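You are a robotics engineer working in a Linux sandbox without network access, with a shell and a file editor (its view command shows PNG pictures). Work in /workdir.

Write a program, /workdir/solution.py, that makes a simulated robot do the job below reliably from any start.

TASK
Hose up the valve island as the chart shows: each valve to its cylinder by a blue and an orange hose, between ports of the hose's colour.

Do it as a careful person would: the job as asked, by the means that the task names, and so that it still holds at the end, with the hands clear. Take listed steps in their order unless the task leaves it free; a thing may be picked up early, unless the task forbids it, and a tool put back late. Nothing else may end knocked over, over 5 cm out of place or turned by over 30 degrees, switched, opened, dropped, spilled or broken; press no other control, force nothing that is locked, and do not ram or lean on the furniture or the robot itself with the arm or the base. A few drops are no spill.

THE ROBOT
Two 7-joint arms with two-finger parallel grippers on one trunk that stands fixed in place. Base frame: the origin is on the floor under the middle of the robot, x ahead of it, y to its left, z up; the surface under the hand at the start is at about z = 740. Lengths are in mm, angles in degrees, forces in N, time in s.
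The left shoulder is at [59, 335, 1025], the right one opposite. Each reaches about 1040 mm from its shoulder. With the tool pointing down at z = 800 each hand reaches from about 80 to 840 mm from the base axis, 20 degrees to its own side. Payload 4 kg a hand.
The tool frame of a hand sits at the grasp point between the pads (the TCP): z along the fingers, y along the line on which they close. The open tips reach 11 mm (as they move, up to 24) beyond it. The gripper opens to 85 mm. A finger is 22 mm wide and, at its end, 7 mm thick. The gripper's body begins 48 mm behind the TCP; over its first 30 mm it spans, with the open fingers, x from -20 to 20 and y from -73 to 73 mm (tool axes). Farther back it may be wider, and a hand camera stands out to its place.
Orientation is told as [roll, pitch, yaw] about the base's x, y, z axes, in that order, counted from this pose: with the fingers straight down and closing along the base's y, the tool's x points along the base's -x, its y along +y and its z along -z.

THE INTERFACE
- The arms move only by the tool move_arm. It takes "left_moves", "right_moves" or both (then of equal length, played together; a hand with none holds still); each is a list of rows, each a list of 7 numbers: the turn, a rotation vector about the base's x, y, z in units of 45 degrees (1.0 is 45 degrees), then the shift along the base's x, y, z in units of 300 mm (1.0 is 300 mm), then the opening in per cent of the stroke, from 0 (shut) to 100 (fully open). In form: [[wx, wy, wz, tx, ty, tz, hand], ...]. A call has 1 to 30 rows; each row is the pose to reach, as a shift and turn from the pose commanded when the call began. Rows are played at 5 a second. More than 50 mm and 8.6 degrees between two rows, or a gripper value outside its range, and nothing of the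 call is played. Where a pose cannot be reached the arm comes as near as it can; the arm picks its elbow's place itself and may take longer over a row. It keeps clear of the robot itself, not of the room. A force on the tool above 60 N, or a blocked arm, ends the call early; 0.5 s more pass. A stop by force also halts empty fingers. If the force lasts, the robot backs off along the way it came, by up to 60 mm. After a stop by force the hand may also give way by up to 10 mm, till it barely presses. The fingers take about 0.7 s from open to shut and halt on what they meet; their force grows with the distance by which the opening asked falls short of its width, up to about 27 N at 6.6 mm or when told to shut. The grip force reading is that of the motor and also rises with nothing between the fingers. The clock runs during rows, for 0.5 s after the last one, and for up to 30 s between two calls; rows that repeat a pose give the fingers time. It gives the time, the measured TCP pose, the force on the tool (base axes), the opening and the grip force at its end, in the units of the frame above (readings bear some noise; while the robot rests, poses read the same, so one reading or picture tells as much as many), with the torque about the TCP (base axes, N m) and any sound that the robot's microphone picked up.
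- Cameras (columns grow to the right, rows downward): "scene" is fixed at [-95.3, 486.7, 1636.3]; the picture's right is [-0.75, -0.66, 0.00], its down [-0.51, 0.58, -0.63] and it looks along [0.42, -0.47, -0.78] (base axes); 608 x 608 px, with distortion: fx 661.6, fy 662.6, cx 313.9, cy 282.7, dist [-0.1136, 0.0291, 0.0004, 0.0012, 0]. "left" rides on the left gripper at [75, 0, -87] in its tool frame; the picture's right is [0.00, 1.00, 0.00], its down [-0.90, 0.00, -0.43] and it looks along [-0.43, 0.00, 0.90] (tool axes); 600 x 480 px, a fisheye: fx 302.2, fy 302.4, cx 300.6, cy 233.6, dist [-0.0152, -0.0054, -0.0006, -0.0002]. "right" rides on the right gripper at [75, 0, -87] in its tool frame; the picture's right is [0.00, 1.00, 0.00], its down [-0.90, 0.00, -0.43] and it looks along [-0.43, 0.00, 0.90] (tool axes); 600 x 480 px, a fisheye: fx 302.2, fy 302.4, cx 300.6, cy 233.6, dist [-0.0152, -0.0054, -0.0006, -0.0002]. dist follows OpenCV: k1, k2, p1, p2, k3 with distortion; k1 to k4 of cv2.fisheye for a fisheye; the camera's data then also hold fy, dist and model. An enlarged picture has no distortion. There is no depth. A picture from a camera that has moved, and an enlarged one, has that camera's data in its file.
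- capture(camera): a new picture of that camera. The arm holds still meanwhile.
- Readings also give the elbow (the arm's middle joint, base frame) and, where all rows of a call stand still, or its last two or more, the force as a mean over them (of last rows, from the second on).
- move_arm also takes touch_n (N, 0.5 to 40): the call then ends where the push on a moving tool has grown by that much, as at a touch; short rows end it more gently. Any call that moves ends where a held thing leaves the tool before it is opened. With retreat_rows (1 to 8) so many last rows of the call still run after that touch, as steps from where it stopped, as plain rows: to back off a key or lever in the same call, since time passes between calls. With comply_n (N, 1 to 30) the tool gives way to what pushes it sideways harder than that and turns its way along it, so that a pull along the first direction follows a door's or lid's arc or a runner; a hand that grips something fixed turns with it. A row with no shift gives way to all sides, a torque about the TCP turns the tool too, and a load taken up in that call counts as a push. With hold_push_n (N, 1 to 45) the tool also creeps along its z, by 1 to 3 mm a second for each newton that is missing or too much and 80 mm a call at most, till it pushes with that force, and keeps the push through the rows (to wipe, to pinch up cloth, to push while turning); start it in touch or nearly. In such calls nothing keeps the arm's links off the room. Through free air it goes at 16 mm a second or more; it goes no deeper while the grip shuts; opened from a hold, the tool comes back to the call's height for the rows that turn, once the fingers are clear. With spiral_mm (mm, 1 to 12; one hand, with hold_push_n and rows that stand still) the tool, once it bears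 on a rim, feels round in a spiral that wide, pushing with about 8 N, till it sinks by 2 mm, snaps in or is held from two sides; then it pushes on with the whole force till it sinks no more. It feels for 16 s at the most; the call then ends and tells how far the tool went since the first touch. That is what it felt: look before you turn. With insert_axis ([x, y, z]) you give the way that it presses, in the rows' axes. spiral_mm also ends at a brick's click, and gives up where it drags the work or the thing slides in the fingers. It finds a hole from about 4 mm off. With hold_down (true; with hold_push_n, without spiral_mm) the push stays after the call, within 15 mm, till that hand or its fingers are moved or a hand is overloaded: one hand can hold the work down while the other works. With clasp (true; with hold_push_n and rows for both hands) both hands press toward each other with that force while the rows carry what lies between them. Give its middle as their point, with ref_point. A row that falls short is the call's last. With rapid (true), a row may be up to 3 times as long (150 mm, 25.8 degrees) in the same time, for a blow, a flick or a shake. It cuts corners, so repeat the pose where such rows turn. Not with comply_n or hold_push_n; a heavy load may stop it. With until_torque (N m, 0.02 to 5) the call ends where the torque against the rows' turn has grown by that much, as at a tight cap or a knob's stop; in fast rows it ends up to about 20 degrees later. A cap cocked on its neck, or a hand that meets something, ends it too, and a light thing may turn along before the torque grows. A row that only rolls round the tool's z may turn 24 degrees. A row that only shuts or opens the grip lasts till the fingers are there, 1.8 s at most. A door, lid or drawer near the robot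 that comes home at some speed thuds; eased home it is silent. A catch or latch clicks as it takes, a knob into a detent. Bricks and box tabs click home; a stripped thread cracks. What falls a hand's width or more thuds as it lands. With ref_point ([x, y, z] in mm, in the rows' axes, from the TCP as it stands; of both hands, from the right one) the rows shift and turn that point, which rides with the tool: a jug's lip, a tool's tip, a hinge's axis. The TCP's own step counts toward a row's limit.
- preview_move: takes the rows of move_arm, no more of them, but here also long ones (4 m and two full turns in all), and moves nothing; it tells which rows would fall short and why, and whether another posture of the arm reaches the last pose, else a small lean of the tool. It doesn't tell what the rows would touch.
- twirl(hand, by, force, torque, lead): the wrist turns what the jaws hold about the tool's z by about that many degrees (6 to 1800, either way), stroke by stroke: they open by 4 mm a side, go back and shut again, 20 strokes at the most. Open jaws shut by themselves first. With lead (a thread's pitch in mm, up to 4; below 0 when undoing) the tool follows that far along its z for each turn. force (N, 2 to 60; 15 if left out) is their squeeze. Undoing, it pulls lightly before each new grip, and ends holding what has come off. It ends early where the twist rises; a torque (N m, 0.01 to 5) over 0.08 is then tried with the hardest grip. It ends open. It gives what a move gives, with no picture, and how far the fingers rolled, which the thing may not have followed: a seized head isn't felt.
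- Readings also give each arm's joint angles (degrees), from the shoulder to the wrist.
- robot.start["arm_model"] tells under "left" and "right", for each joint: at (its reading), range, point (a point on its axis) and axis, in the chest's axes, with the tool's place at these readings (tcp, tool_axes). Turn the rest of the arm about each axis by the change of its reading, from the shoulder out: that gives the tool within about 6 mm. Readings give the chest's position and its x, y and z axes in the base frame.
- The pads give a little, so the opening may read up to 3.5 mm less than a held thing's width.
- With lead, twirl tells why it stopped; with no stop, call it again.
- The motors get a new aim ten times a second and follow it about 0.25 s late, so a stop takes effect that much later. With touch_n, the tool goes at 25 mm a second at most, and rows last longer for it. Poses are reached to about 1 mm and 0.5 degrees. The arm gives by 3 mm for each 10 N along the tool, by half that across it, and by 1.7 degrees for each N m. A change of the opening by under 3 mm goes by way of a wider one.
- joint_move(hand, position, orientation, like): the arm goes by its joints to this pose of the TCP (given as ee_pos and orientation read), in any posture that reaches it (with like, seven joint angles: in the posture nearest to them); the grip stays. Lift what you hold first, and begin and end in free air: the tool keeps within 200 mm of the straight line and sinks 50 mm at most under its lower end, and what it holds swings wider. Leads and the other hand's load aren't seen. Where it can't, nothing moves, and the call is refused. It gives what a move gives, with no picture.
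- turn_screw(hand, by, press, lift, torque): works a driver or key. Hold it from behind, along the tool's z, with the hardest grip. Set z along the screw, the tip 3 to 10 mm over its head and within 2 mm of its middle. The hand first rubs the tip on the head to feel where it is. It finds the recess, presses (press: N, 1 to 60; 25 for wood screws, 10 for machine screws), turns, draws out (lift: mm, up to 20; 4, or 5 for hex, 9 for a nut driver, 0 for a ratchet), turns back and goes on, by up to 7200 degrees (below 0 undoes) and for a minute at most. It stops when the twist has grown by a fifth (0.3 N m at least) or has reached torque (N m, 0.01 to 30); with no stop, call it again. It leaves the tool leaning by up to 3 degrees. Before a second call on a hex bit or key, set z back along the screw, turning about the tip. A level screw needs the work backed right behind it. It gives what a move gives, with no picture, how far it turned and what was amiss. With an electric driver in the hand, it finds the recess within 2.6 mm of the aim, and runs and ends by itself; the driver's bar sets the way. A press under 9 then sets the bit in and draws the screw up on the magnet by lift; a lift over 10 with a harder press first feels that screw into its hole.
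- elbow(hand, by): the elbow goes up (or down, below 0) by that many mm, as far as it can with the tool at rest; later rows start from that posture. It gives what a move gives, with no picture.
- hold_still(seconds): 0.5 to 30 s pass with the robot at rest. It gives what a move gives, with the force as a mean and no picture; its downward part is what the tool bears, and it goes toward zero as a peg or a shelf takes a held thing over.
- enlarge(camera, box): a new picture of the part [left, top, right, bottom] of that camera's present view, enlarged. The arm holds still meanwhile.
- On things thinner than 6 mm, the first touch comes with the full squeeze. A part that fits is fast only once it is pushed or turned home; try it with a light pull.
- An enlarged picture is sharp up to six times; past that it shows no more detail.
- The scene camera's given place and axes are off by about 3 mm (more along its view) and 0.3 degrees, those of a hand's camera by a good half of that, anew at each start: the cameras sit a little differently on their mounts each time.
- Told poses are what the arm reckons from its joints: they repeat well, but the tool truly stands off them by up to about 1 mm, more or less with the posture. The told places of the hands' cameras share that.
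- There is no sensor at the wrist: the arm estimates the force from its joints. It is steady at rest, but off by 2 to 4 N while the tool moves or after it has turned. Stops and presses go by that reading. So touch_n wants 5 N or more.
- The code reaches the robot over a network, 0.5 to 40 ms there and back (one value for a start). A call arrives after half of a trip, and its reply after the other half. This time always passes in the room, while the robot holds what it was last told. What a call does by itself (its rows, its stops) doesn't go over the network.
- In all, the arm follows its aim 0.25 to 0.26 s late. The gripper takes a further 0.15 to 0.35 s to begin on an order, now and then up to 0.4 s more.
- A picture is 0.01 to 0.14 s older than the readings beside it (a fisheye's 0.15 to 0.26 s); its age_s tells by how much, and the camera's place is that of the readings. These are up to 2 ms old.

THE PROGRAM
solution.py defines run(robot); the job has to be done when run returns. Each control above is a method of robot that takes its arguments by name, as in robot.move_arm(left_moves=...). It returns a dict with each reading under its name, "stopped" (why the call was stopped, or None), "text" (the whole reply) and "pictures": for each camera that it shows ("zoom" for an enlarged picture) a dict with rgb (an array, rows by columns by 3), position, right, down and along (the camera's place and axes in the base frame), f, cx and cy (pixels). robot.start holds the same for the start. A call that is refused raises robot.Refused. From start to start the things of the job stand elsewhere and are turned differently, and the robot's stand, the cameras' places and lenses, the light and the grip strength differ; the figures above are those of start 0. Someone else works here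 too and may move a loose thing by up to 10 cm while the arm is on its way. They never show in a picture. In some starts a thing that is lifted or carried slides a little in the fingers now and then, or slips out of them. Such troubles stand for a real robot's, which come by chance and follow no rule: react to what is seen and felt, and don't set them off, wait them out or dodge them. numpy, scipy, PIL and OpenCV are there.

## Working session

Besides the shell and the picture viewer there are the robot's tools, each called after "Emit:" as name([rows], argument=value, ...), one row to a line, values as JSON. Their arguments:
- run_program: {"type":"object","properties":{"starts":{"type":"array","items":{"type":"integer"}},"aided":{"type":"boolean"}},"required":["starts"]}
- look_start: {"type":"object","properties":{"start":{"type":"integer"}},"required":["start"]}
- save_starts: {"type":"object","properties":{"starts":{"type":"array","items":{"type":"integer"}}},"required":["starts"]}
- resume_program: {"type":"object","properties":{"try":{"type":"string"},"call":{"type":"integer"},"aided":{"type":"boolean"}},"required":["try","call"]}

Start 0 reads:
time_s: 0.0
left_ee_pos: [512.8, 180.1, 1018.2]
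left_orientation: [0.0, 0.0, 0.1]
left_wrist_force: [0.0, 0.0, 0.0]
left_ft_torque: [0.0, 0.0, 0.0]
left_width: 85.1
left_grip_force: 0.0
left_joint angles: [-7.0, 30.0, -41.7, 79.5, 19.9, 77.9, 144.9]
left_elbow: [264.0, 362.1, 1390.9]
right_ee_pos: [428.6, -165.9, 1080.6]
right_orientation: [0.1, 0.0, 0.0]
right_wrist_force: [0.0, 0.0, 0.0]
right_ft_torque: [0.0, 0.0, 0.0]
right_width: 85.1
right_grip_force: 0.0
right_joint angles: [-9.0, 17.6, -45.1, 84.6, 12.5, 82.9, 143.7]
right_elbow: [181.0, -356.2, 1427.1]
chest position: [0.2, 0.1, 1024.9]
chest axes: [[1.0, 0.0004, 0.0], [-0.0004, 1.0, 0.0], [0.0, 0.0, 1.0]]
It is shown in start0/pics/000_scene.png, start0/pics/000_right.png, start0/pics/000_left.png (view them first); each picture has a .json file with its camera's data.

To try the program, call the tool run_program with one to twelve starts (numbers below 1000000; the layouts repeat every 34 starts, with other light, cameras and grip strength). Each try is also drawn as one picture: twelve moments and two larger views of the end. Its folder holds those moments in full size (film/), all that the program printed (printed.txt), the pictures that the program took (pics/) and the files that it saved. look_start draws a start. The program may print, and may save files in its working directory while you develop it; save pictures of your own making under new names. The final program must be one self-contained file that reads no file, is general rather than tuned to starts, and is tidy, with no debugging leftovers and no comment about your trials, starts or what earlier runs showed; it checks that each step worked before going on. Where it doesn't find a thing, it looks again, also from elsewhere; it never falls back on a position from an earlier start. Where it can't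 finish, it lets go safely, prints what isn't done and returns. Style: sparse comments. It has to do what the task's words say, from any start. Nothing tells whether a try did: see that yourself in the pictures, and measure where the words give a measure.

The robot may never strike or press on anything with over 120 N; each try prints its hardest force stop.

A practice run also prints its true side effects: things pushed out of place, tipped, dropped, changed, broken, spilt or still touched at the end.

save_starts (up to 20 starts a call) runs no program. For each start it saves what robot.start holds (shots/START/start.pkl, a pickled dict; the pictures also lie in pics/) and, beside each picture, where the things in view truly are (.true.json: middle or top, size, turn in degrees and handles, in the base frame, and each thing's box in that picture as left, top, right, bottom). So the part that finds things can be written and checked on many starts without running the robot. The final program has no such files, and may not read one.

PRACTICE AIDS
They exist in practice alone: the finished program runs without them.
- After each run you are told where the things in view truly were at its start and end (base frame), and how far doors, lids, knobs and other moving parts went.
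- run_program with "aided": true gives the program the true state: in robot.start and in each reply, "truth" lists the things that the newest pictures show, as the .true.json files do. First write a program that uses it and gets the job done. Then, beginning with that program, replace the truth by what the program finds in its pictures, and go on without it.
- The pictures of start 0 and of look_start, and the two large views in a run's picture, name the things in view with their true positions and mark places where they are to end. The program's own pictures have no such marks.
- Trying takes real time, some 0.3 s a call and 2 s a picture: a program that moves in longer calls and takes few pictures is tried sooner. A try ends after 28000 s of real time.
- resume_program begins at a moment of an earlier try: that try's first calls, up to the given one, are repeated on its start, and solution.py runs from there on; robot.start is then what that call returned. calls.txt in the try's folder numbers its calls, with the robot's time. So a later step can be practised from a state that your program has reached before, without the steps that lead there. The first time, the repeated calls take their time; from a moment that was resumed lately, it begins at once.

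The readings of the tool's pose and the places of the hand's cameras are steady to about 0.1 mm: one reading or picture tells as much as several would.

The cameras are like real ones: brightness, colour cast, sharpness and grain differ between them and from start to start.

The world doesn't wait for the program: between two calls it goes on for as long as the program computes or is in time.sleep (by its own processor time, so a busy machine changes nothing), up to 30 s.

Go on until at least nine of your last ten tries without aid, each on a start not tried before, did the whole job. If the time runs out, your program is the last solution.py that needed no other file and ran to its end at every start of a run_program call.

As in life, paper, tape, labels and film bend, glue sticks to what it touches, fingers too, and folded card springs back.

```bash
cd /workdir; ls -laR . | head -50; cat start0/pics/*.json; nproc; free -g; python3 -V; pip list 2>/dev/null | head -50
```

```text
.:
total 16
drwxr-xr-x  4 agent agent 4096 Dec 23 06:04 .
drwxr-xr-x 22 root  root  4096 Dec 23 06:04 ..
drwxr-xr-x  2 agent agent 4096 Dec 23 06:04 pics
drwxr-xr-x  3 agent agent 4096 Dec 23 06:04 start0

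./pics:
total 8
drwxr-xr-x 2 agent agent 4096 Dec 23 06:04 .
drwxr-xr-x 4 agent agent 4096 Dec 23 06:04 ..

./start0:
total 12
drwxr-xr-x 3 agent agent 4096 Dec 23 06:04 .
drwxr-xr-x 4 agent agent 4096 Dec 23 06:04 ..
drwxr-xr-x 2 agent agent 4096 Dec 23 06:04 pics

./start0/pics:
total 1232
drwxr-xr-x 2 agent agent   4096 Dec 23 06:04 .
drwxr-xr-x 3 agent agent   4096 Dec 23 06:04 ..
-rw-r--r-- 1 agent agent    273 Jan  1  1970 000_left.json
-rw-r--r-- 1 agent agent 355320 Jan  1  1970 000_left.png
-rw-r--r-- 1 agent agent    274 Jan  1  1970 000_right.json
-rw-r--r-- 1 agent agent 372096 Jan  1  1970 000_right.png
-rw-r--r-- 1 agent agent    274 Jan  1  1970 000_scene.json
-rw-r--r-- 1 agent agent 507991 Jan  1  1970 000_scene.png
{"position": [437.1, 179.6, 1105.4], "right": [-0.0025, 1.0, -0.0019], "down": [0.9027, 0.003, 0.4303], "along": [0.4303, -0.0006, -0.9027], "f": 302.2, "cx": 300.6, "cy": 233.6, "fy": 302.4, "dist": [-0.0152, -0.0054, -0.0006, -0.0002], "model": "fisheye", "age_s": 0.204}{"position": [351.8, -167.3, 1168.6], "right": [-0.0012, 1.0, -0.0003], "down": [0.9025, 0.0012, 0.4306], "along": [0.4306, 0.0003, -0.9025], "f": 302.2, "cx": 300.6, "cy": 233.6, "fy": 302.4, "dist": [-0.0152, -0.0054, -0.0006, -0.0002], "model": "fisheye", "age_s": 0.239}{"position": [-95.3, 486.7, 1636.3], "right": [-0.7521, -0.659, 0.0], "down": [-0.5115, 0.5838, -0.6305], "along": [0.4155, -0.4743, -0.7762], "f": 661.6, "cx": 313.9, "cy": 282.7, "fy": 662.6, "dist": [-0.1136, 0.0291, 0.0004, 0.0012, 0], "model": "radial", "age_s": 0.094}2
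               total        used        free      shared  buff/cache   available
Mem:               3           0           3           0           0           3
Swap:              0           0           0
Python 3.13.15
```

View /workdir/start0/pics/000_scene.png

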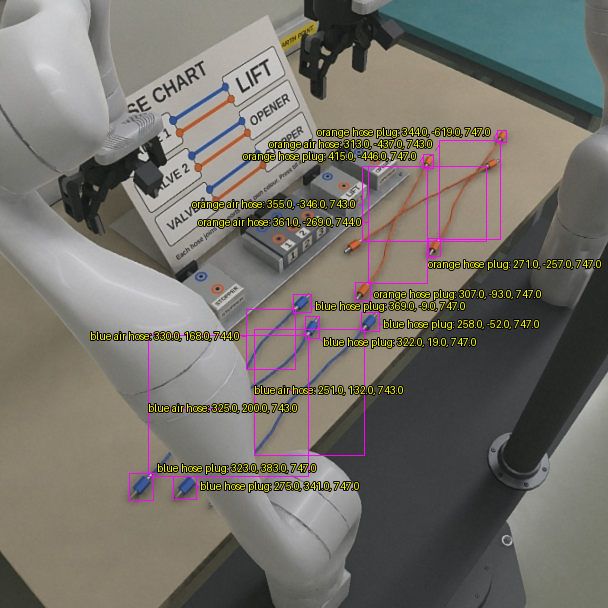

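View /workdir/start0/pics/000_left.png

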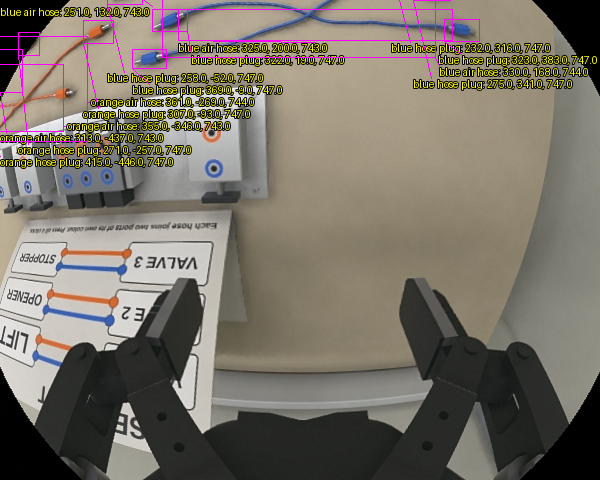

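View /workdir/start0/pics/000_right.png

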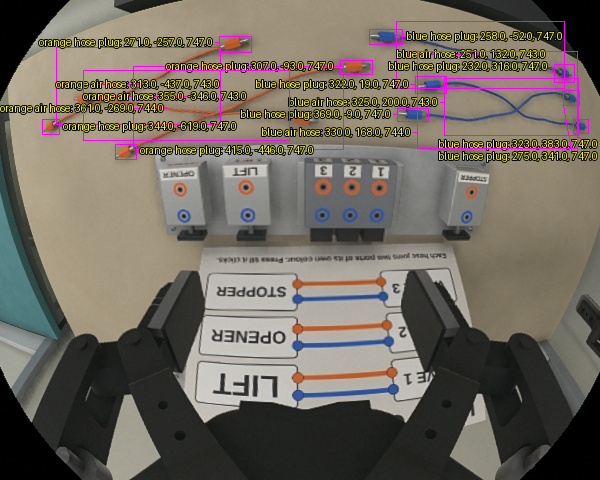

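Emit:
save_starts(starts=[0,1,2,3,4,5,6,7,8,9,10,11,12,13,14,15,16,17,18,19])

```text
shots/0: start.pkl, pics/000_scene.true.json, pics/000_right.true.json, pics/000_left.true.json
shots/1: start.pkl, pics/000_scene.true.json, pics/000_right.true.json, pics/000_left.true.json
shots/2: start.pkl, pics/000_scene.true.json, pics/000_right.true.json, pics/000_left.true.json
shots/3: start.pkl, pics/000_scene.true.json, pics/000_right.true.json, pics/000_left.true.json
shots/4: start.pkl, pics/000_scene.true.json, pics/000_right.true.json, pics/000_left.true.json
shots/5: start.pkl, pics/000_scene.true.json, pics/000_right.true.json, pics/000_left.true.json
shots/6: start.pkl, pics/000_scene.true.json, pics/000_right.true.json, pics/000_left.true.json
shots/7: start.pkl, pics/000_scene.true.json, pics/000_right.true.json, pics/000_left.true.json
shots/8: start.pkl, pics/000_scene.true.json, pics/000_right.true.json, pics/000_left.true.json
shots/9: start.pkl, pics/000_scene.true.json, pics/000_right.true.json, pics/000_left.true.json
shots/10: start.pkl, pics/000_scene.true.json, pics/000_right.true.json, pics/000_left.true.json
shots/11: start.pkl, pics/000_scene.true.json, pics/000_right.true.json, pics/000_left.true.json
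shots/12: start.pkl, pics/000_scene.true.json, pics/000_right.true.json, pics/000_left.true.json
shots/13: start.pkl, pics/000_scene.true.json, pics/000_right.true.json, pics/000_left.true.json
shots/14: start.pkl, pics/000_scene.true.json, pics/000_right.true.json, pics/000_left.true.json
shots/15: start.pkl, pics/000_scene.true.json, pics/000_right.true.json, pics/000_left.true.json
shots/16: start.pkl, pics/000_scene.true.json, pics/000_right.true.json, pics/000_left.true.json
shots/17: start.pkl, pics/000_scene.true.json, pics/000_right.true.json, pics/000_left.true.json
shots/18: start.pkl, pics/000_scene.true.json, pics/000_right.true.json, pics/000_left.true.json
shots/19: start.pkl, pics/000_scene.true.json, pics/000_right.true.json, pics/000_left.true.json
```

```bash
cd /workdir; ls -R shots | head -40; python3 -c "
import numpy, scipy, PIL, cv2; print(numpy.__version__, scipy.__version__, PIL.__version__, cv2.__version__)"; python3 -c "
import pkgutil; print([m.name for m in pkgutil.iter_modules() if not m.name.startswith('_')])" | tr ',' '\n' | wc -l; ls $(python3 -c "import numpy,os;print(os.path.dirname(os.path.dirname(numpy.__file__)))"); fc-list | head
```

```text
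shots:
0
1
10
11
12
13
14
15
16
17
18
19
2
3
4
5
6
7
8
9

shots/0:
pics
start.pkl

shots/0/pics:
000_left.json
000_left.png
000_left.true.json
000_right.json
000_right.png
000_right.true.json
000_scene.json
000_scene.png
000_scene.true.json

shots/1:
pics
start.pkl
2.3.5 1.16.1 12.3.0 4.12.0
195
OpenGL
PIL
__pycache__
absl
absl_py-2.2.2.dist-info
etils
etils-1.12.0.dist-info
fsspec
fsspec-2024.12.0.dist-info
glfw
glfw-2.10.0.dist-info
importlib_resources
importlib_resources-6.4.4.dist-info
mujoco
mujoco-3.10.0.dist-info
mujoco.libs
numpy
numpy-2.3.5.dist-info
numpy.libs
pillow-12.3.0.dist-info
pillow.libs
pyopengl-3.1.10.dist-info
scipy
scipy-1.16.1.dist-info
scipy.libs
typing_extensions-4.15.0.dist-info
typing_extensions.py
zipp
zipp-3.21.0.dist-infobash: fc-list: command not found
```

```bash
cd /workdir; cat shots/0/pics/000_right.true.json; echo; cat shots/0/pics/000_scene.true.json; python3 -c "
import pickle
d=pickle.load(open('shots/0/start.pkl','rb'))
for k,v in d.items():
    if k=='pictures':
        for c,p in v.items(): print(c,{a:(b if a!='rgb' else b.shape) for a,b in p.items()})
    else: print(k,v)
"
```

```text
{"time_s": 0.0, "things": [{"name": "blue air hose", "centre": [251.0, 132.0, 743.0], "corners": [[233.0, 296.0, 747.0], [257.0, -33.0, 747.0], [257.0, -33.0, 747.0], [233.0, 296.0, 747.0]], "top_z": 747.0, "box": [396, 21, 564, 88]}, {"name": "blue hose plug", "centre": [258.0, -52.0, 747.0], "size": [16.0, 14.0, 43.0], "yaw": 4.0, "tilt": 90, "foot_top_z": [740.0, 753.0], "box": [369, 29, 402, 44]}, {"name": "blue hose plug", "centre": [232.0, 316.0, 747.0], "size": [16.0, 14.0, 43.0], "yaw": 4.0, "tilt": 90, "foot_top_z": [740.0, 753.0], "box": [554, 64, 574, 82]}, {"name": "blue air hose", "centre": [325.0, 200.0, 743.0], "corners": [[317.0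, 38.0, 747.0], [317.0, 38.0, 747.0], [326.0, 364.0, 747.0], [326.0, 364.0, 747.0]], "top_z": 747.0, "box": [444, 78, 578, 135]}, {"name": "blue hose plug", "centre": [322.0, 19.0, 747.0], "size": [16.0, 14.0, 43.0], "yaw": 14.0, "tilt": 90, "foot_top_z": [740.0, 753.0], "box": [415, 76, 446, 93]}, {"name": "blue hose plug", "centre": [323.0, 383.0, 747.0], "size": [16.0, 14.0, 43.0], "yaw": 6.0, "tilt": 90, "foot_top_z": [740.0, 753.0], "box": [573, 119, 588, 133]}, {"name": "blue air hose", "centre": [330.0, 168.0, 744.0], "corners": [[276.0, 321.0, 747.0], [368.0, 11.0, 747.0], [368.0, 11.0, 747.0], [276.0, 321.0, 747.0]], "top_z": 747.0, "box": [417, 51, 577, 148]}, {"name": "blue hose plug", "centre": [369.0, -9.0, 747.0], "size": [16.0, 14.0, 43.0], "yaw": 2.0, "tilt": 90, "foot_top_z": [740.0, 753.0], "box": [397, 108, 428, 121]}, {"name": "blue hose plug", "centre": [275.0, 341.0, 747.0], "size": [16.0, 14.0, 43.0], "yaw": 2.0, "tilt": 90, "foot_top_z": [740.0, 753.0], "box": [563, 90, 579, 105]}, {"name": "orange air hose", "centre": [313.0, -437.0, 743.0], "corners": [[275.0, -276.0, 747.0], [340.0, -600.0, 747.0], [340.0, -600.0, 747.0], [275.0, -276.0, 747.0]], "top_z": 747.0, "box": [56, 47, 220, 124]}, {"name": "orange hose plug", "centre": [271.0, -257.0, 747.0], "size": [16.0, 14.0, 43.0], "yaw": 11.0, "tilt": 90, "foot_top_z": [740.0, 753.0], "box": [219, 36, 251, 52]}, {"name": "orange hose plug", "centre": [344.0, -619.0, 747.0], "size": [16.0, 14.0, 43.0], "yaw": 11.0, "tilt": 90, "foot_top_z": [740.0, 753.0], "box": [42, 119, 59, 134]}, {"name": "orange air hose", "centre": [361.0, -269.0, 744.0], "corners": [[309.0, -113.0, 747.0], [409.0, -427.0, 747.0], [409.0, -427.0, 747.0], [309.0, -113.0, 747.0]], "top_z": 747.0, "box": [133, 66, 343, 149]}, {"name":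 "orange hose plug", "centre": [307.0, -93.0, 747.0], "size": [16.0, 14.0, 43.0], "yaw": 9.0, "tilt": 90, "foot_top_z": [740.0, 753.0], "box": [340, 60, 372, 74]}, {"name": "orange hose plug", "centre": [415.0, -446.0, 747.0], "size": [16.0, 14.0, 43.0], "yaw": 17.0, "tilt": 90, "foot_top_z": [740.0, 753.0], "box": [115, 144, 136, 159]}, {"name": "orange air hose", "centre": [355.0, -346.0, 743.0], "corners": [[316.0, -507.0, 747.0], [316.0, -507.0, 747.0], [382.0, -183.0, 747.0], [382.0, -183.0, 747.0]], "top_z": 747.0, "box": [83, 70, 289, 140]}]}
{"time_s": 0.0, "things": [{"name": "blue air hose", "centre": [251.0, 132.0, 743.0], "corners": [[233.0, 296.0, 747.0], [257.0, -33.0, 747.0], [257.0, -33.0, 747.0], [233.0, 296.0, 747.0]], "top_z": 747.0, "box": [254, 329, 364, 455]}, {"name": "blue hose plug", "centre": [258.0, -52.0, 747.0], "size": [16.0, 14.0, 43.0], "yaw": 4.0, "tilt": 90, "foot_top_z": [740.0, 753.0], "box": [361, 312, 379, 331]}, {"name": "blue hose plug", "centre": [232.0, 316.0, 747.0], "size": [16.0, 14.0, 43.0], "yaw": 4.0, "tilt": 90, "foot_top_z": [740.0, 753.0]}, {"name": "blue air hose", "centre": [325.0, 200.0, 743.0], "corners": [[317.0, 38.0, 747.0], [317.0, 38.0, 747.0], [326.0, 364.0, 747.0], [326.0, 364.0, 747.0]], "top_z": 747.0, "box": [148, 335, 308, 476]}, {"name": "blue hose plug", "centre": [322.0, 19.0, 747.0], "size": [16.0, 14.0, 43.0], "yaw": 14.0, "tilt": 90, "foot_top_z": [740.0, 753.0], "box": [305, 316, 319, 338]}, {"name": "blue hose plug", "centre": [323.0, 383.0, 747.0], "size": [16.0, 14.0, 43.0], "yaw": 6.0, "tilt": 90, "foot_top_z": [740.0, 753.0], "box": [129, 473, 153, 500]}, {"name": "blue air hose", "centre": [330.0, 168.0, 744.0], "corners": [[276.0, 321.0, 747.0], [368.0, 11.0, 747.0], [368.0, 11.0, 747.0], [276.0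, 321.0, 747.0]], "top_z": 747.0, "box": [246, 309, 295, 369]}, {"name": "blue hose plug", "centre": [369.0, -9.0, 747.0], "size": [16.0, 14.0, 43.0], "yaw": 2.0, "tilt": 90, "foot_top_z": [740.0, 753.0], "box": [293, 294, 311, 312]}, {"name": "blue hose plug", "centre": [275.0, 341.0, 747.0], "size": [16.0, 14.0, 43.0], "yaw": 2.0, "tilt": 90, "foot_top_z": [740.0, 753.0], "box": [173, 476, 196, 499]}, {"name": "orange air hose", "centre": [313.0, -437.0, 743.0], "corners": [[275.0, -276.0, 747.0], [340.0, -600.0, 747.0], [340.0, -600.0, 747.0], [275.0, -276.0, 747.0]], "top_z": 747.0, "box": [439, 140, 500, 239]}, {"name": "orange hose plug", "centre": [271.0, -257.0, 747.0], "size": [16.0, 14.0, 43.0], "yaw": 11.0, "tilt": 90, "foot_top_z": [740.0, 753.0], "box": [428, 238, 440, 256]}, {"name": "orange hose plug", "centre": [344.0, -619.0, 747.0], "size": [16.0, 14.0, 43.0], "yaw": 11.0, "tilt": 90, "foot_top_z": [740.0, 753.0], "box": [497, 130, 506, 142]}, {"name": "orange air hose", "centre": [361.0, -269.0, 744.0], "corners": [[309.0, -113.0, 747.0], [409.0, -427.0, 747.0], [409.0, -427.0, 747.0], [309.0, -113.0, 747.0]], "top_z": 747.0, "box": [368, 166, 427, 283]}, {"name": "orange hose plug", "centre": [307.0, -93.0, 747.0], "size": [16.0, 14.0, 43.0], "yaw": 9.0, "tilt": 90, "foot_top_z": [740.0, 753.0], "box": [355, 282, 370, 300]}, {"name": "orange hose plug", "centre": [415.0, -446.0, 747.0], "size": [16.0, 14.0, 43.0], "yaw": 17.0, "tilt": 90, "foot_top_z": [740.0, 753.0], "box": [423, 154, 433, 168]}, {"name": "orange air hose", "centre": [355.0, -346.0, 743.0], "corners": [[316.0, -507.0, 747.0], [316.0, -507.0, 747.0], [382.0, -183.0, 747.0], [382.0, -183.0, 747.0]], "top_z": 747.0, "box": [362, 166, 486, 241]}]}stopped None
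text time_s: 0.0
left_ee_pos: [512.8, 180.1, 1018.2]
left_orientation: [0.0, 0.0, 0.1]
left_wrist_force: [0.0, 0.0, 0.0]
left_ft_torque: [0.0, 0.0, 0.0]
left_width: 85.1
left_grip_force: 0.0
left_joint angles: [-7.0, 30.0, -41.7, 79.5, 19.9, 77.9, 144.9]
left_elbow: [264.0, 362.1, 1390.9]
right_ee_pos: [428.6, -165.9, 1080.6]
right_orientation: [0.1, 0.0, 0.0]
right_wrist_force: [0.0, 0.0, 0.0]
right_ft_torque: [0.0, 0.0, 0.0]
right_width: 85.1
right_grip_force: 0.0
right_joint angles: [-9.0, 17.6, -45.1, 84.6, 12.5, 82.9, 143.7]
right_elbow: [181.0, -356.2, 1427.1]
chest position: [0.2, 0.1, 1024.9]
chest axes: [[1.0, 0.0004, 0.0], [-0.0004, 1.0, 0.0], [0.0, 0.0, 1.0]]
time_s 0.0
left_ee_pos [512.8, 180.1, 1018.2]
left_orientation [0.0, 0.0, 0.1]
left_wrist_force [0.0, 0.0, 0.0]
left_ft_torque [0.0, 0.0, 0.0]
left_width 85.1
left_grip_force 0.0
left_joint angles [-7.0, 30.0, -41.7, 79.5, 19.9, 77.9, 144.9]
left_elbow [264.0, 362.1, 1390.9]
right_ee_pos [428.6, -165.9, 1080.6]
right_orientation [0.1, 0.0, 0.0]
right_wrist_force [0.0, 0.0, 0.0]
right_ft_torque [0.0, 0.0, 0.0]
right_width 85.1
right_grip_force 0.0
right_joint angles [-9.0, 17.6, -45.1, 84.6, 12.5, 82.9, 143.7]
right_elbow [181.0, -356.2, 1427.1]
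chest position [0.2, 0.1, 1024.9]
chest axes [[1.0, 0.0004, 0.0], [-0.0004, 1.0, 0.0], [0.0, 0.0, 1.0]]
scene {'position': array([ -95.3,  486.7, 1636.3]), 'right': array([-0.7521, -0.659 ,  0.    ]), 'down': array([-0.5115,  0.5838, -0.6305]), 'along': array([ 0.4155, -0.4743, -0.7762]), 'f': 661.6, 'cx': 313.9, 'cy': 282.7, 'fy': 662.6, 'dist': array([-0.1136,  0.0291,  0.0004,  0.0012,  0.    ]), 'model': 'radial', 'age_s': 0.094, 'rgb': (608, 608, 3)}
right {'position': array([ 351.8, -167.3, 1168.6]), 'right': array([-1.2e-03,  1.0e+00, -3.0e-04]), 'down': array([0.9025, 0.0012, 0.4306]), 'along': array([ 4.306e-01,  3.000e-04, -9.025e-01]), 'f': 302.2, 'cx': 300.6, 'cy': 233.6, 'fy': 302.4, 'dist': array([-0.0152, -0.0054, -0.0006, -0.0002]), 'model': 'fisheye', 'age_s': 0.239, 'rgb': (480, 600, 3)}
left {'position': array([ 437.1,  179.6, 1105.4]), 'right': array([-0.0025,  1.    , -0.0019]), 'down': array([0.9027, 0.003 , 0.4303]), 'along': array([ 4.303e-01, -6.000e-04, -9.027e-01]), 'f': 302.2, 'cx': 300.6, 'cy': 233.6, 'fy': 302.4, 'dist': array([-0.0152, -0.0054, -0.0006, -0.0002]), 'model': 'fisheye', 'age_s': 0.204, 'rgb': (480, 600, 3)}
arm_model {'left': {'at': [-6.96, 30.0, -41.71, 79.5, 19.88, 77.89, 144.9], 'range': [[-175.0, 175.0], [-126.0, 126.0], [-175.0, 175.0], [2.0, 145.0], [-175.0, 175.0], [-117.0, 117.0], [-175.0, 175.0]], 'point': [[60.0, 330.0, -128.4], [59.3, 335.3, 0.0], [163.0, 354.4, 182.2], [264.3, 362.0, 366.5], [428.1, 239.8, 325.0], [512.8, 180.2, 302.9], [512.8, 180.0, 135.4]], 'axis': [[0.0, 0.0, -1.0], [-0.1212, 0.9926, 0.0], [0.4963, 0.0606, 0.8661], [0.4816, 0.8108, -0.3327], [0.8007, -0.5614, -0.2092], [0.574, 0.8188, -0.0002], [0.0004, -0.0006, -1.0]], 'slides': [False, False, False, False, False, False, False], 'tcp': [512.9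, 179.9, -6.6], 'tool_axes': [[-1.0, -0.0011, -0.0004], [-0.0011, 1.0, -0.0006], [0.0004, -0.0006, -1.0]]}, 'right': {'at': [-9.02, 17.63, -45.11, 84.57, 12.47, 82.88, 143.74], 'range': [[-175.0, 175.0], [-126.0, 126.0], [-175.0, 175.0], [2.0, 145.0], [-175.0, 175.0], [-117.0, 117.0], [-175.0, 175.0]], 'point': [[60.0, -330.0, -128.4], [59.2, -335.3, 0.0], [121.1, -351.6, 200.5], [180.5, -356.5, 402.4], [343.7, -229.0, 378.2], [428.4, -166.6, 365.2], [428.4, -166.3, 197.7]], 'axis': [[0.0, 0.0, 1.0], [0.1567, 0.9876, 0.0], [-0.2992, 0.0475, -0.953], [-0.5562, 0.8029, 0.2146], [-0.8001, -0.5871, 0.1227], [-0.5916, 0.8063, 0.0004], [-0.0008, -0.001, 1.0]], 'slides': [False, False, False, False, False, False, False], 'tcp': [428.5, -166.2, 55.7], 'tool_axes': [[-1.0, -0.0002, -0.0008], [-0.0002, 1.0, 0.001], [0.0008, 0.001, -1.0]]}}
```

Emit:
save_starts(starts=[20,21,22,23,24,25,26,27,28,29,30,31,32,33])

```text
shots/20: start.pkl, pics/000_scene.true.json, pics/000_right.true.json, pics/000_left.true.json
shots/21: start.pkl, pics/000_scene.true.json, pics/000_right.true.json, pics/000_left.true.json
shots/22: start.pkl, pics/000_scene.true.json, pics/000_right.true.json, pics/000_left.true.json
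shots/23: start.pkl, pics/000_scene.true.json, pics/000_right.true.json, pics/000_left.true.json
shots/24: start.pkl, pics/000_scene.true.json, pics/000_right.true.json, pics/000_left.true.json
shots/25: start.pkl, pics/000_scene.true.json, pics/000_right.true.json, pics/000_left.true.json
shots/26: start.pkl, pics/000_scene.true.json, pics/000_right.true.json, pics/000_left.true.json
shots/27: start.pkl, pics/000_scene.true.json, pics/000_right.true.json, pics/000_left.true.json
shots/28: start.pkl, pics/000_scene.true.json, pics/000_right.true.json, pics/000_left.true.json
shots/29: start.pkl, pics/000_scene.true.json, pics/000_right.true.json, pics/000_left.true.json
shots/30: start.pkl, pics/000_scene.true.json, pics/000_right.true.json, pics/000_left.true.json
shots/31: start.pkl, pics/000_scene.true.json, pics/000_right.true.json, pics/000_left.true.json
shots/32: start.pkl, pics/000_scene.true.json, pics/000_right.true.json, pics/000_left.true.json
shots/33: start.pkl, pics/000_scene.true.json, pics/000_right.true.json, pics/000_left.true.json
```

```bash
cd /workdir; mkdir -p tmp; cat > mont.py <<'E'
import sys, cv2, numpy as np
def mont(files, cols, out, scale=1.0, labels=None):
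    ims=[]
    for i,f in enumerate(files):
        im=cv2.imread(f) if isinstance(f,str) else f.copy()
        im=cv2.resize(im,None,fx=scale,fy=scale,interpolation=cv2.INTER_AREA if scale<1 else cv2.INTER_CUBIC)
        l=labels[i] if labels else (f if isinstance(f,str) else str(i))
        cv2.putText(im,str(l)[-36:],(4,16),0,0.5,(0,255,255),1)
        ims.append(im)
    h=max(i.shape[0] for i in ims); w=max(i.shape[1] for i in ims)
    rows=(len(ims)+cols-1)//cols
    M=np.zeros((rows*h,cols*w,3),np.uint8)
    for i,im in enumerate(ims): M[(i//cols)*h:(i//cols)*h+im.shape[0],(i%cols)*w:(i%cols)*w+im.shape[1]]=im
    cv2.imwrite(out,M)
if __name__=='__main__':
    mont(sys.argv[4:],int(sys.argv[2]),sys.argv[1],float(sys.argv[3]))
E
python3 mont.py tmp/a.png 3 1 $(for i in 1 2 3 4 5 6 7 8 9; do echo shots/$i/pics/000_scene.png; done)
python3 mont.py tmp/b.png 3 1 $(for i in 1 2 3 4 5 6 7 8 9; do echo shots/$i/pics/000_right.png; done)
```

```text
(no output)
```

View /workdir/tmp/a.png

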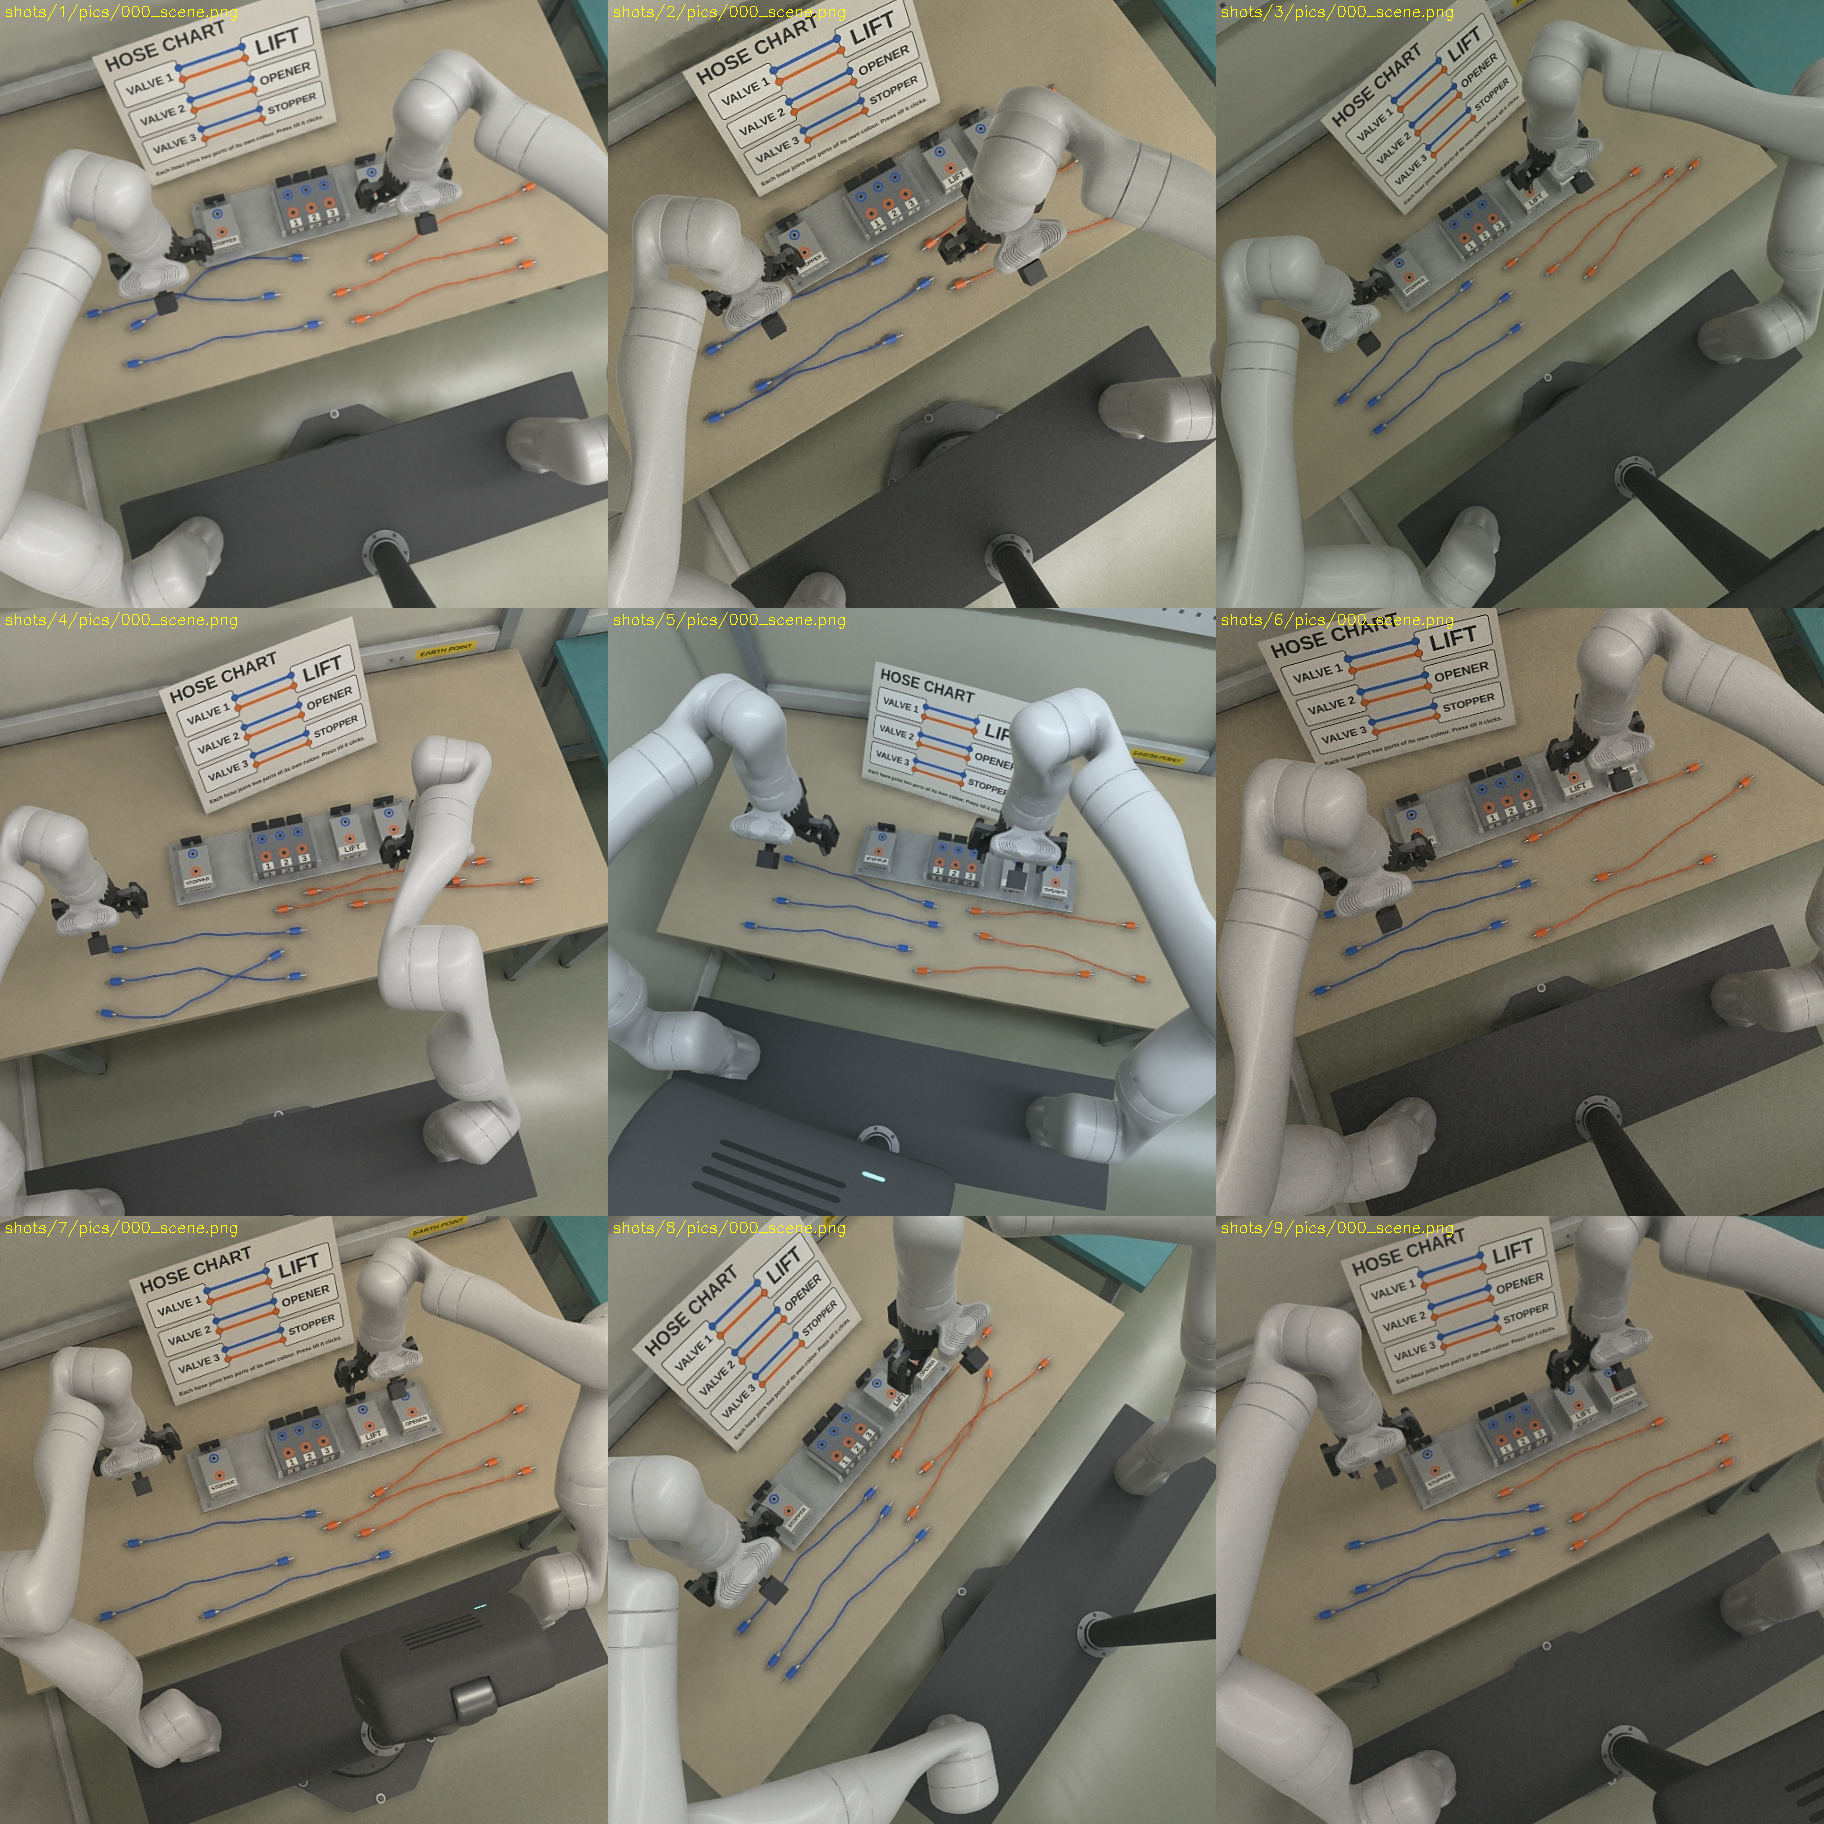

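View /workdir/tmp/b.png

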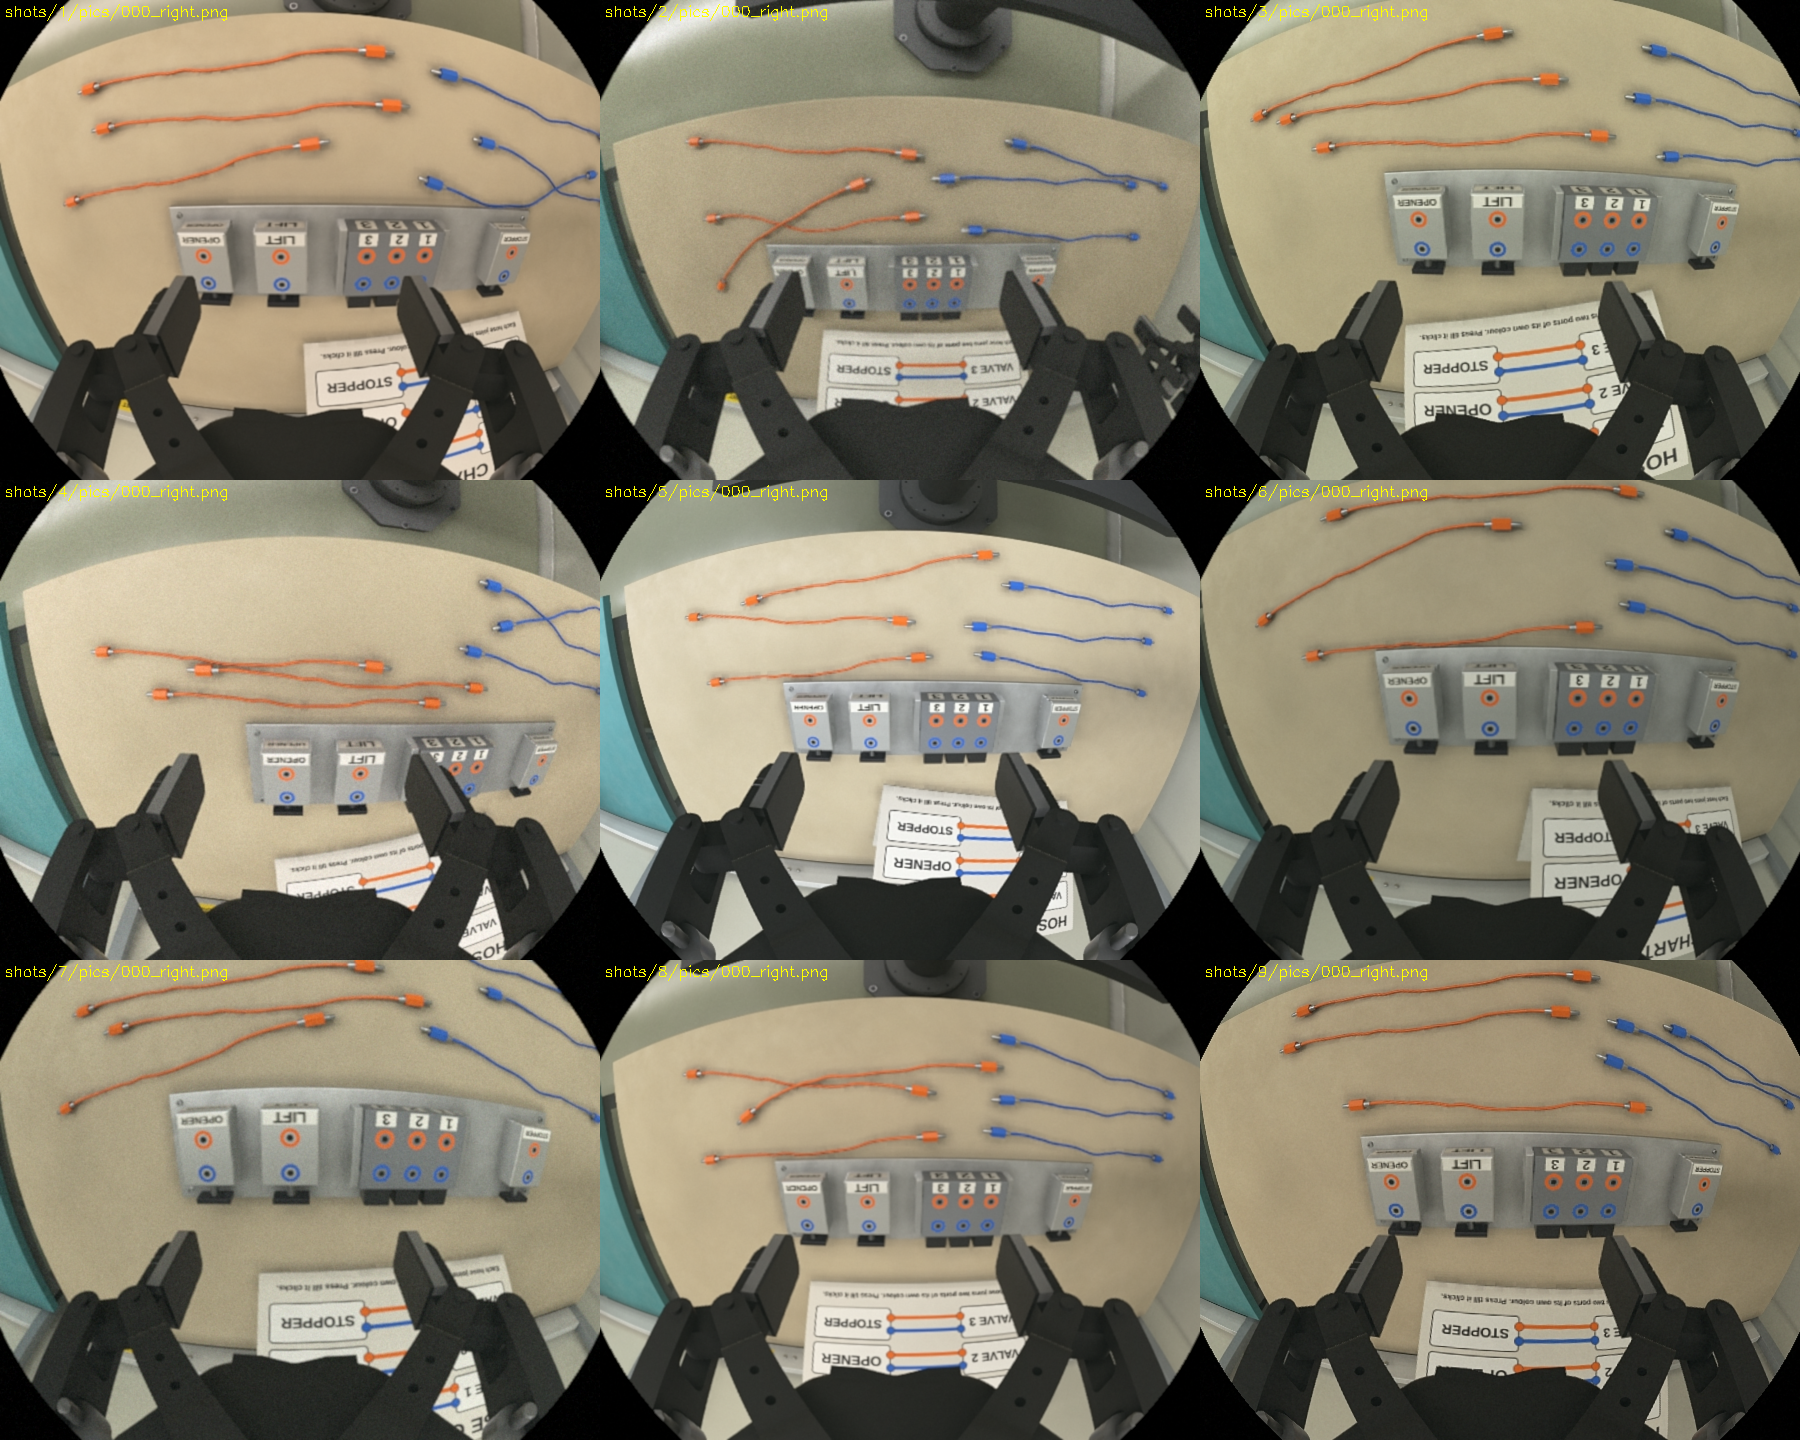

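```bash
cd /workdir; python3 mont.py tmp/a.png 4 0.8 $(for i in $(seq 10 21); do echo shots/$i/pics/000_scene.png; done)
python3 mont.py tmp/b.png 4 0.8 $(for i in $(seq 22 33); do echo shots/$i/pics/000_scene.png; done)
python3 - <<'E'
import json,pickle,numpy as np
names=set()
for s in range(34):
    th={}
    for c in ('scene','left','right'):
        for t in json.load(open(f'shots/{s}/pics/000_{c}.true.json'))['things']:
            th[(t['name'],tuple(t['centre']))]=t
            names.add(t['name'])
    d=pickle.load(open(f'shots/{s}/start.pkl','rb'))
    P=np.array([k[1] for k in th if 'plug' in k[0]])
    print(s,len(P),P.min(0),P.max(0),d['left_ee_pos'],d['right_ee_pos'],d['chest position'],d['chest axes'][0], d['left_joint angles'][-1], d['right_joint angles'][-1], d['pictures']['left']['f'])
print(names)
E
```

```text
0 10 [ 232. -619.  747.] [415. 383. 747.] [512.8, 180.1, 1018.2] [428.6, -165.9, 1080.6] [0.2, 0.1, 1024.9] [1.0, 0.0004, 0.0] 144.9 143.7 302.2
1 10 [ 382. -449.  747.] [541. 436. 747.] [502.3, 207.7, 1027.3] [516.6, -167.6, 1008.6] [0.1, -0.1, 1025.0] [1.0, 0.0004, 0.0] 148.4 143.8 302.2
2 10 [ 374. -571.  747.] [666. 342. 747.] [533.7, 104.9, 1015.6] [412.1, -202.9, 1094.4] [-0.1, -0.1, 1024.9] [1.0, 0.0, 0.0] 143.3 143.3 302.2
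3 10 [ 348. -557.  747.] [491. 410. 747.] [499.1, 215.6, 1033.6] [510.7, -186.1, 1027.6] [0.0, -0.1, 1024.8] [1.0, 0.0, 0.0] 147.2 143.6 302.2
4 10 [ 420. -643.  747.] [564. 265. 747.] [515.9, 171.1, 1027.6] [509.0, -365.0, 1011.3] [-0.1, 0.1, 1024.8] [1.0, 0.0, 0.0] 151.0 -155.5 302.2
5 10 [ 318. -509.  747.] [530. 400. 747.] [409.2, 210.3, 1090.8] [436.7, -143.5, 1107.5] [-0.2, 0.1, 1024.9] [1.0, 0.0, 0.0] 153.9 142.7 302.2
6 10 [ 310. -533.  747.] [490. 419. 747.] [427.9, 168.2, 1088.6] [513.6, -177.7, 1020.1] [0.1, -0.0, 1024.8] [1.0, 0.0, 0.0] 150.3 142.8 302.2
7 10 [ 263. -522.  747.] [467. 436. 747.] [481.7, 251.9, 1033.6] [512.7, -179.3, 1004.9] [0.1, 0.1, 1024.7] [1.0, 0.0, 0.0] 156.1 141.4 302.2
8 10 [ 339. -429.  747.] [501. 426. 747.] [458.8, 291.5, 1069.5] [449.5, -95.7, 1078.8] [0.1, -0.1, 1024.6] [1.0, 0.0, 0.0] 129.2 142.1 302.2
9 10 [ 316. -497.  747.] [516. 396. 747.] [519.9, 156.7, 1018.9] [505.0, -200.6, 1026.5] [-0.1, 0.0, 1024.8] [1.0, 0.0004, 0.0] 143.8 143.3 302.2
10 10 [ 263. -622.  747.] [437. 330. 747.] [456.1, 55.8, 1006.6] [454.7, -297.9, 1079.1] [0.0, 0.1, 1024.9] [1.0, 0.0004, 0.0] 136.5 143.0 302.2
11 10 [ 420. -687.  747.] [599. 288. 750.] [537.2, 80.3, 1022.8] [441.8, -316.2, 1103.6] [0.0, -0.0, 1024.6] [1.0, 0.0004, 0.0] 140.9 147.6 302.2
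12 10 [ 328. -577.  747.] [529. 408. 747.] [522.5, 147.6, 1004.7] [526.7, -240.0, 1004.7] [0.1, -0.0, 1024.7] [1.0, 0.0, 0.0] 145.5 146.1 302.2
13 10 [ 311. -539.  747.] [515. 432. 747.] [472.2, 270.2, 1042.5] [517.2, -165.1, 1003.9] [0.1, 0.0, 1024.8] [1.0, 0.0004, 0.0] 140.4 143.1 302.2
14 10 [ 282. -513.  747.] [463. 431. 747.] [495.5, 224.7, 1055.2] [422.6, -182.8, 1069.5] [0.1, -0.1, 1024.8] [1.0, 0.0004, 0.0] 155.6 145.2 302.2
15 10 [ 276. -490.  747.] [451. 454. 747.] [482.4, 250.1, 1035.3] [451.1, -91.7, 1082.8] [-0.1, 0.1, 1024.9] [1.0, 0.0004, 0.0] 155.9 141.6 302.2
16 10 [ 269. -656.  747.] [454. 304. 747.] [446.5, 109.8, 1079.0] [445.3, -312.3, 1060.7] [0.0, -0.1, 1024.9] [1.0, 0.0004, 0.0] 143.6 139.7 302.2
17 10 [ 269. -489.  747.] [445. 434. 747.] [497.6, 220.7, 1005.7] [427.6, -168.7, 1072.0] [-0.0, 0.0, 1024.9] [1.0, 0.0004, 0.0] 144.0 143.8 302.2
18 10 [ 409. -669.  747.] [626. 291. 747.] [452.2, 82.3, 1033.3] [455.3, -297.5, 1096.4] [-0.0, 0.2, 1024.8] [1.0, 0.0004, 0.0] 139.1 146.2 302.2
19 10 [ 315. -520.  747.] [535. 475. 747.] [498.5, 215.9, 1055.1] [440.0, -133.2, 1091.9] [0.1, -0.1, 1024.7] [1.0, 0.0004, 0.0] 143.9 143.8 302.2
20 10 [ 245. -514.  747.] [443. 482. 747.] [496.8, 219.4, 1062.1] [516.9, -167.3, 1018.5] [-0.1, 0.0, 1024.7] [1.0, 0.0004, 0.0] 149.8 143.5 302.2
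21 10 [ 387. -635.  747.] [583. 333. 747.] [531.8, 110.9, 1019.9] [464.9, -281.6, 1068.3] [-0.1, 0.2, 1024.9] [1.0, 0.0004, 0.0] 141.9 141.1 302.2
22 10 [ 375. -638.  747.] [556. 226. 747.] [375.0, 25.8, 1017.9] [450.5, -303.7, 1042.7] [-0.1, -0.0, 1024.9] [1.0, 0.0004, 0.0] 127.1 137.2 302.2
23 10 [ 387. -472.  747.] [626. 431. 747.] [494.1, 226.9, 1061.2] [514.7, -174.2, 1022.8] [0.1, -0.2, 1024.8] [1.0, 0.0004, 0.0] 154.4 143.3 302.2
24 10 [ 333. -534.  747.] [553. 456. 747.] [414.2, 199.9, 1099.6] [433.7, -152.4, 1081.5] [0.2, -0.1, 1024.9] [1.0, 0.0, 0.0] 156.0 143.1 302.2
25 10 [ 321. -545.  747.] [542. 344. 747.] [433.4, 153.0, 1071.4] [442.2, -127.0, 1054.7] [0.0, -0.2, 1024.9] [1.0, 0.0004, 0.0] 144.5 139.8 302.2
26 10 [ 238. -522.  747.] [392. 333. 747.] [542.6, 26.9, 1098.3] [461.8, -286.3, 1074.6] [-0.2, 0.0, 1024.7] [1.0, 0.0004, 0.0] 145.0 142.2 302.2
27 10 [ 428. -479.  747.] [624. 441. 747.] [427.5, 169.0, 1106.3] [502.4, -207.1, 1012.0] [-0.0, 0.1, 1024.8] [1.0, 0.0004, 0.0] 149.1 140.8 302.2
28 10 [ 337. -527.  747.] [532. 391. 747.] [447.0, 108.6, 1065.1] [488.5, -238.2, 1036.7] [-0.2, -0.0, 1024.7] [1.0, 0.0, 0.0] 142.6 147.1 302.2
29 10 [ 317. -567.  747.] [572. 354. 747.] [524.0, 144.2, 1013.4] [477.5, -259.5, 1060.2] [0.1, 0.1, 1024.9] [1.0, 0.0004, 0.0] 139.4 139.2 302.2
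30 10 [ 327. -461.  747.] [503. 492. 747.] [483.9, 246.8, 1027.0] [446.5, -107.3, 1036.1] [0.1, -0.1, 1024.8] [1.0, 0.0004, 0.0] 151.7 139.1 302.2
31 10 [ 275. -528.  747.] [490. 436. 747.] [473.1, 267.2, 1008.5] [440.9, -133.3, 1078.5] [-0.1, 0.1, 1024.9] [1.0, 0.0004, 0.0] 162.2 140.9 302.2
32 10 [ 443. -463.  747.] [687. 477. 747.] [443.9, 313.5, 1096.1] [451.1, -90.1, 1092.5] [0.0, 0.0, 1024.8] [1.0, 0.0004, 0.0] 153.8 140.7 302.2
33 10 [ 316. -485.  747.] [483. 380. 747.] [430.0, 162.4, 1053.9] [407.4, -211.7, 1099.6] [0.0, 0.1, 1024.9] [1.0, 0.0004, 0.0] 146.1 140.5 302.2
{'orange air hose', 'blue hose plug', 'orange hose plug', 'blue air hose'}
```

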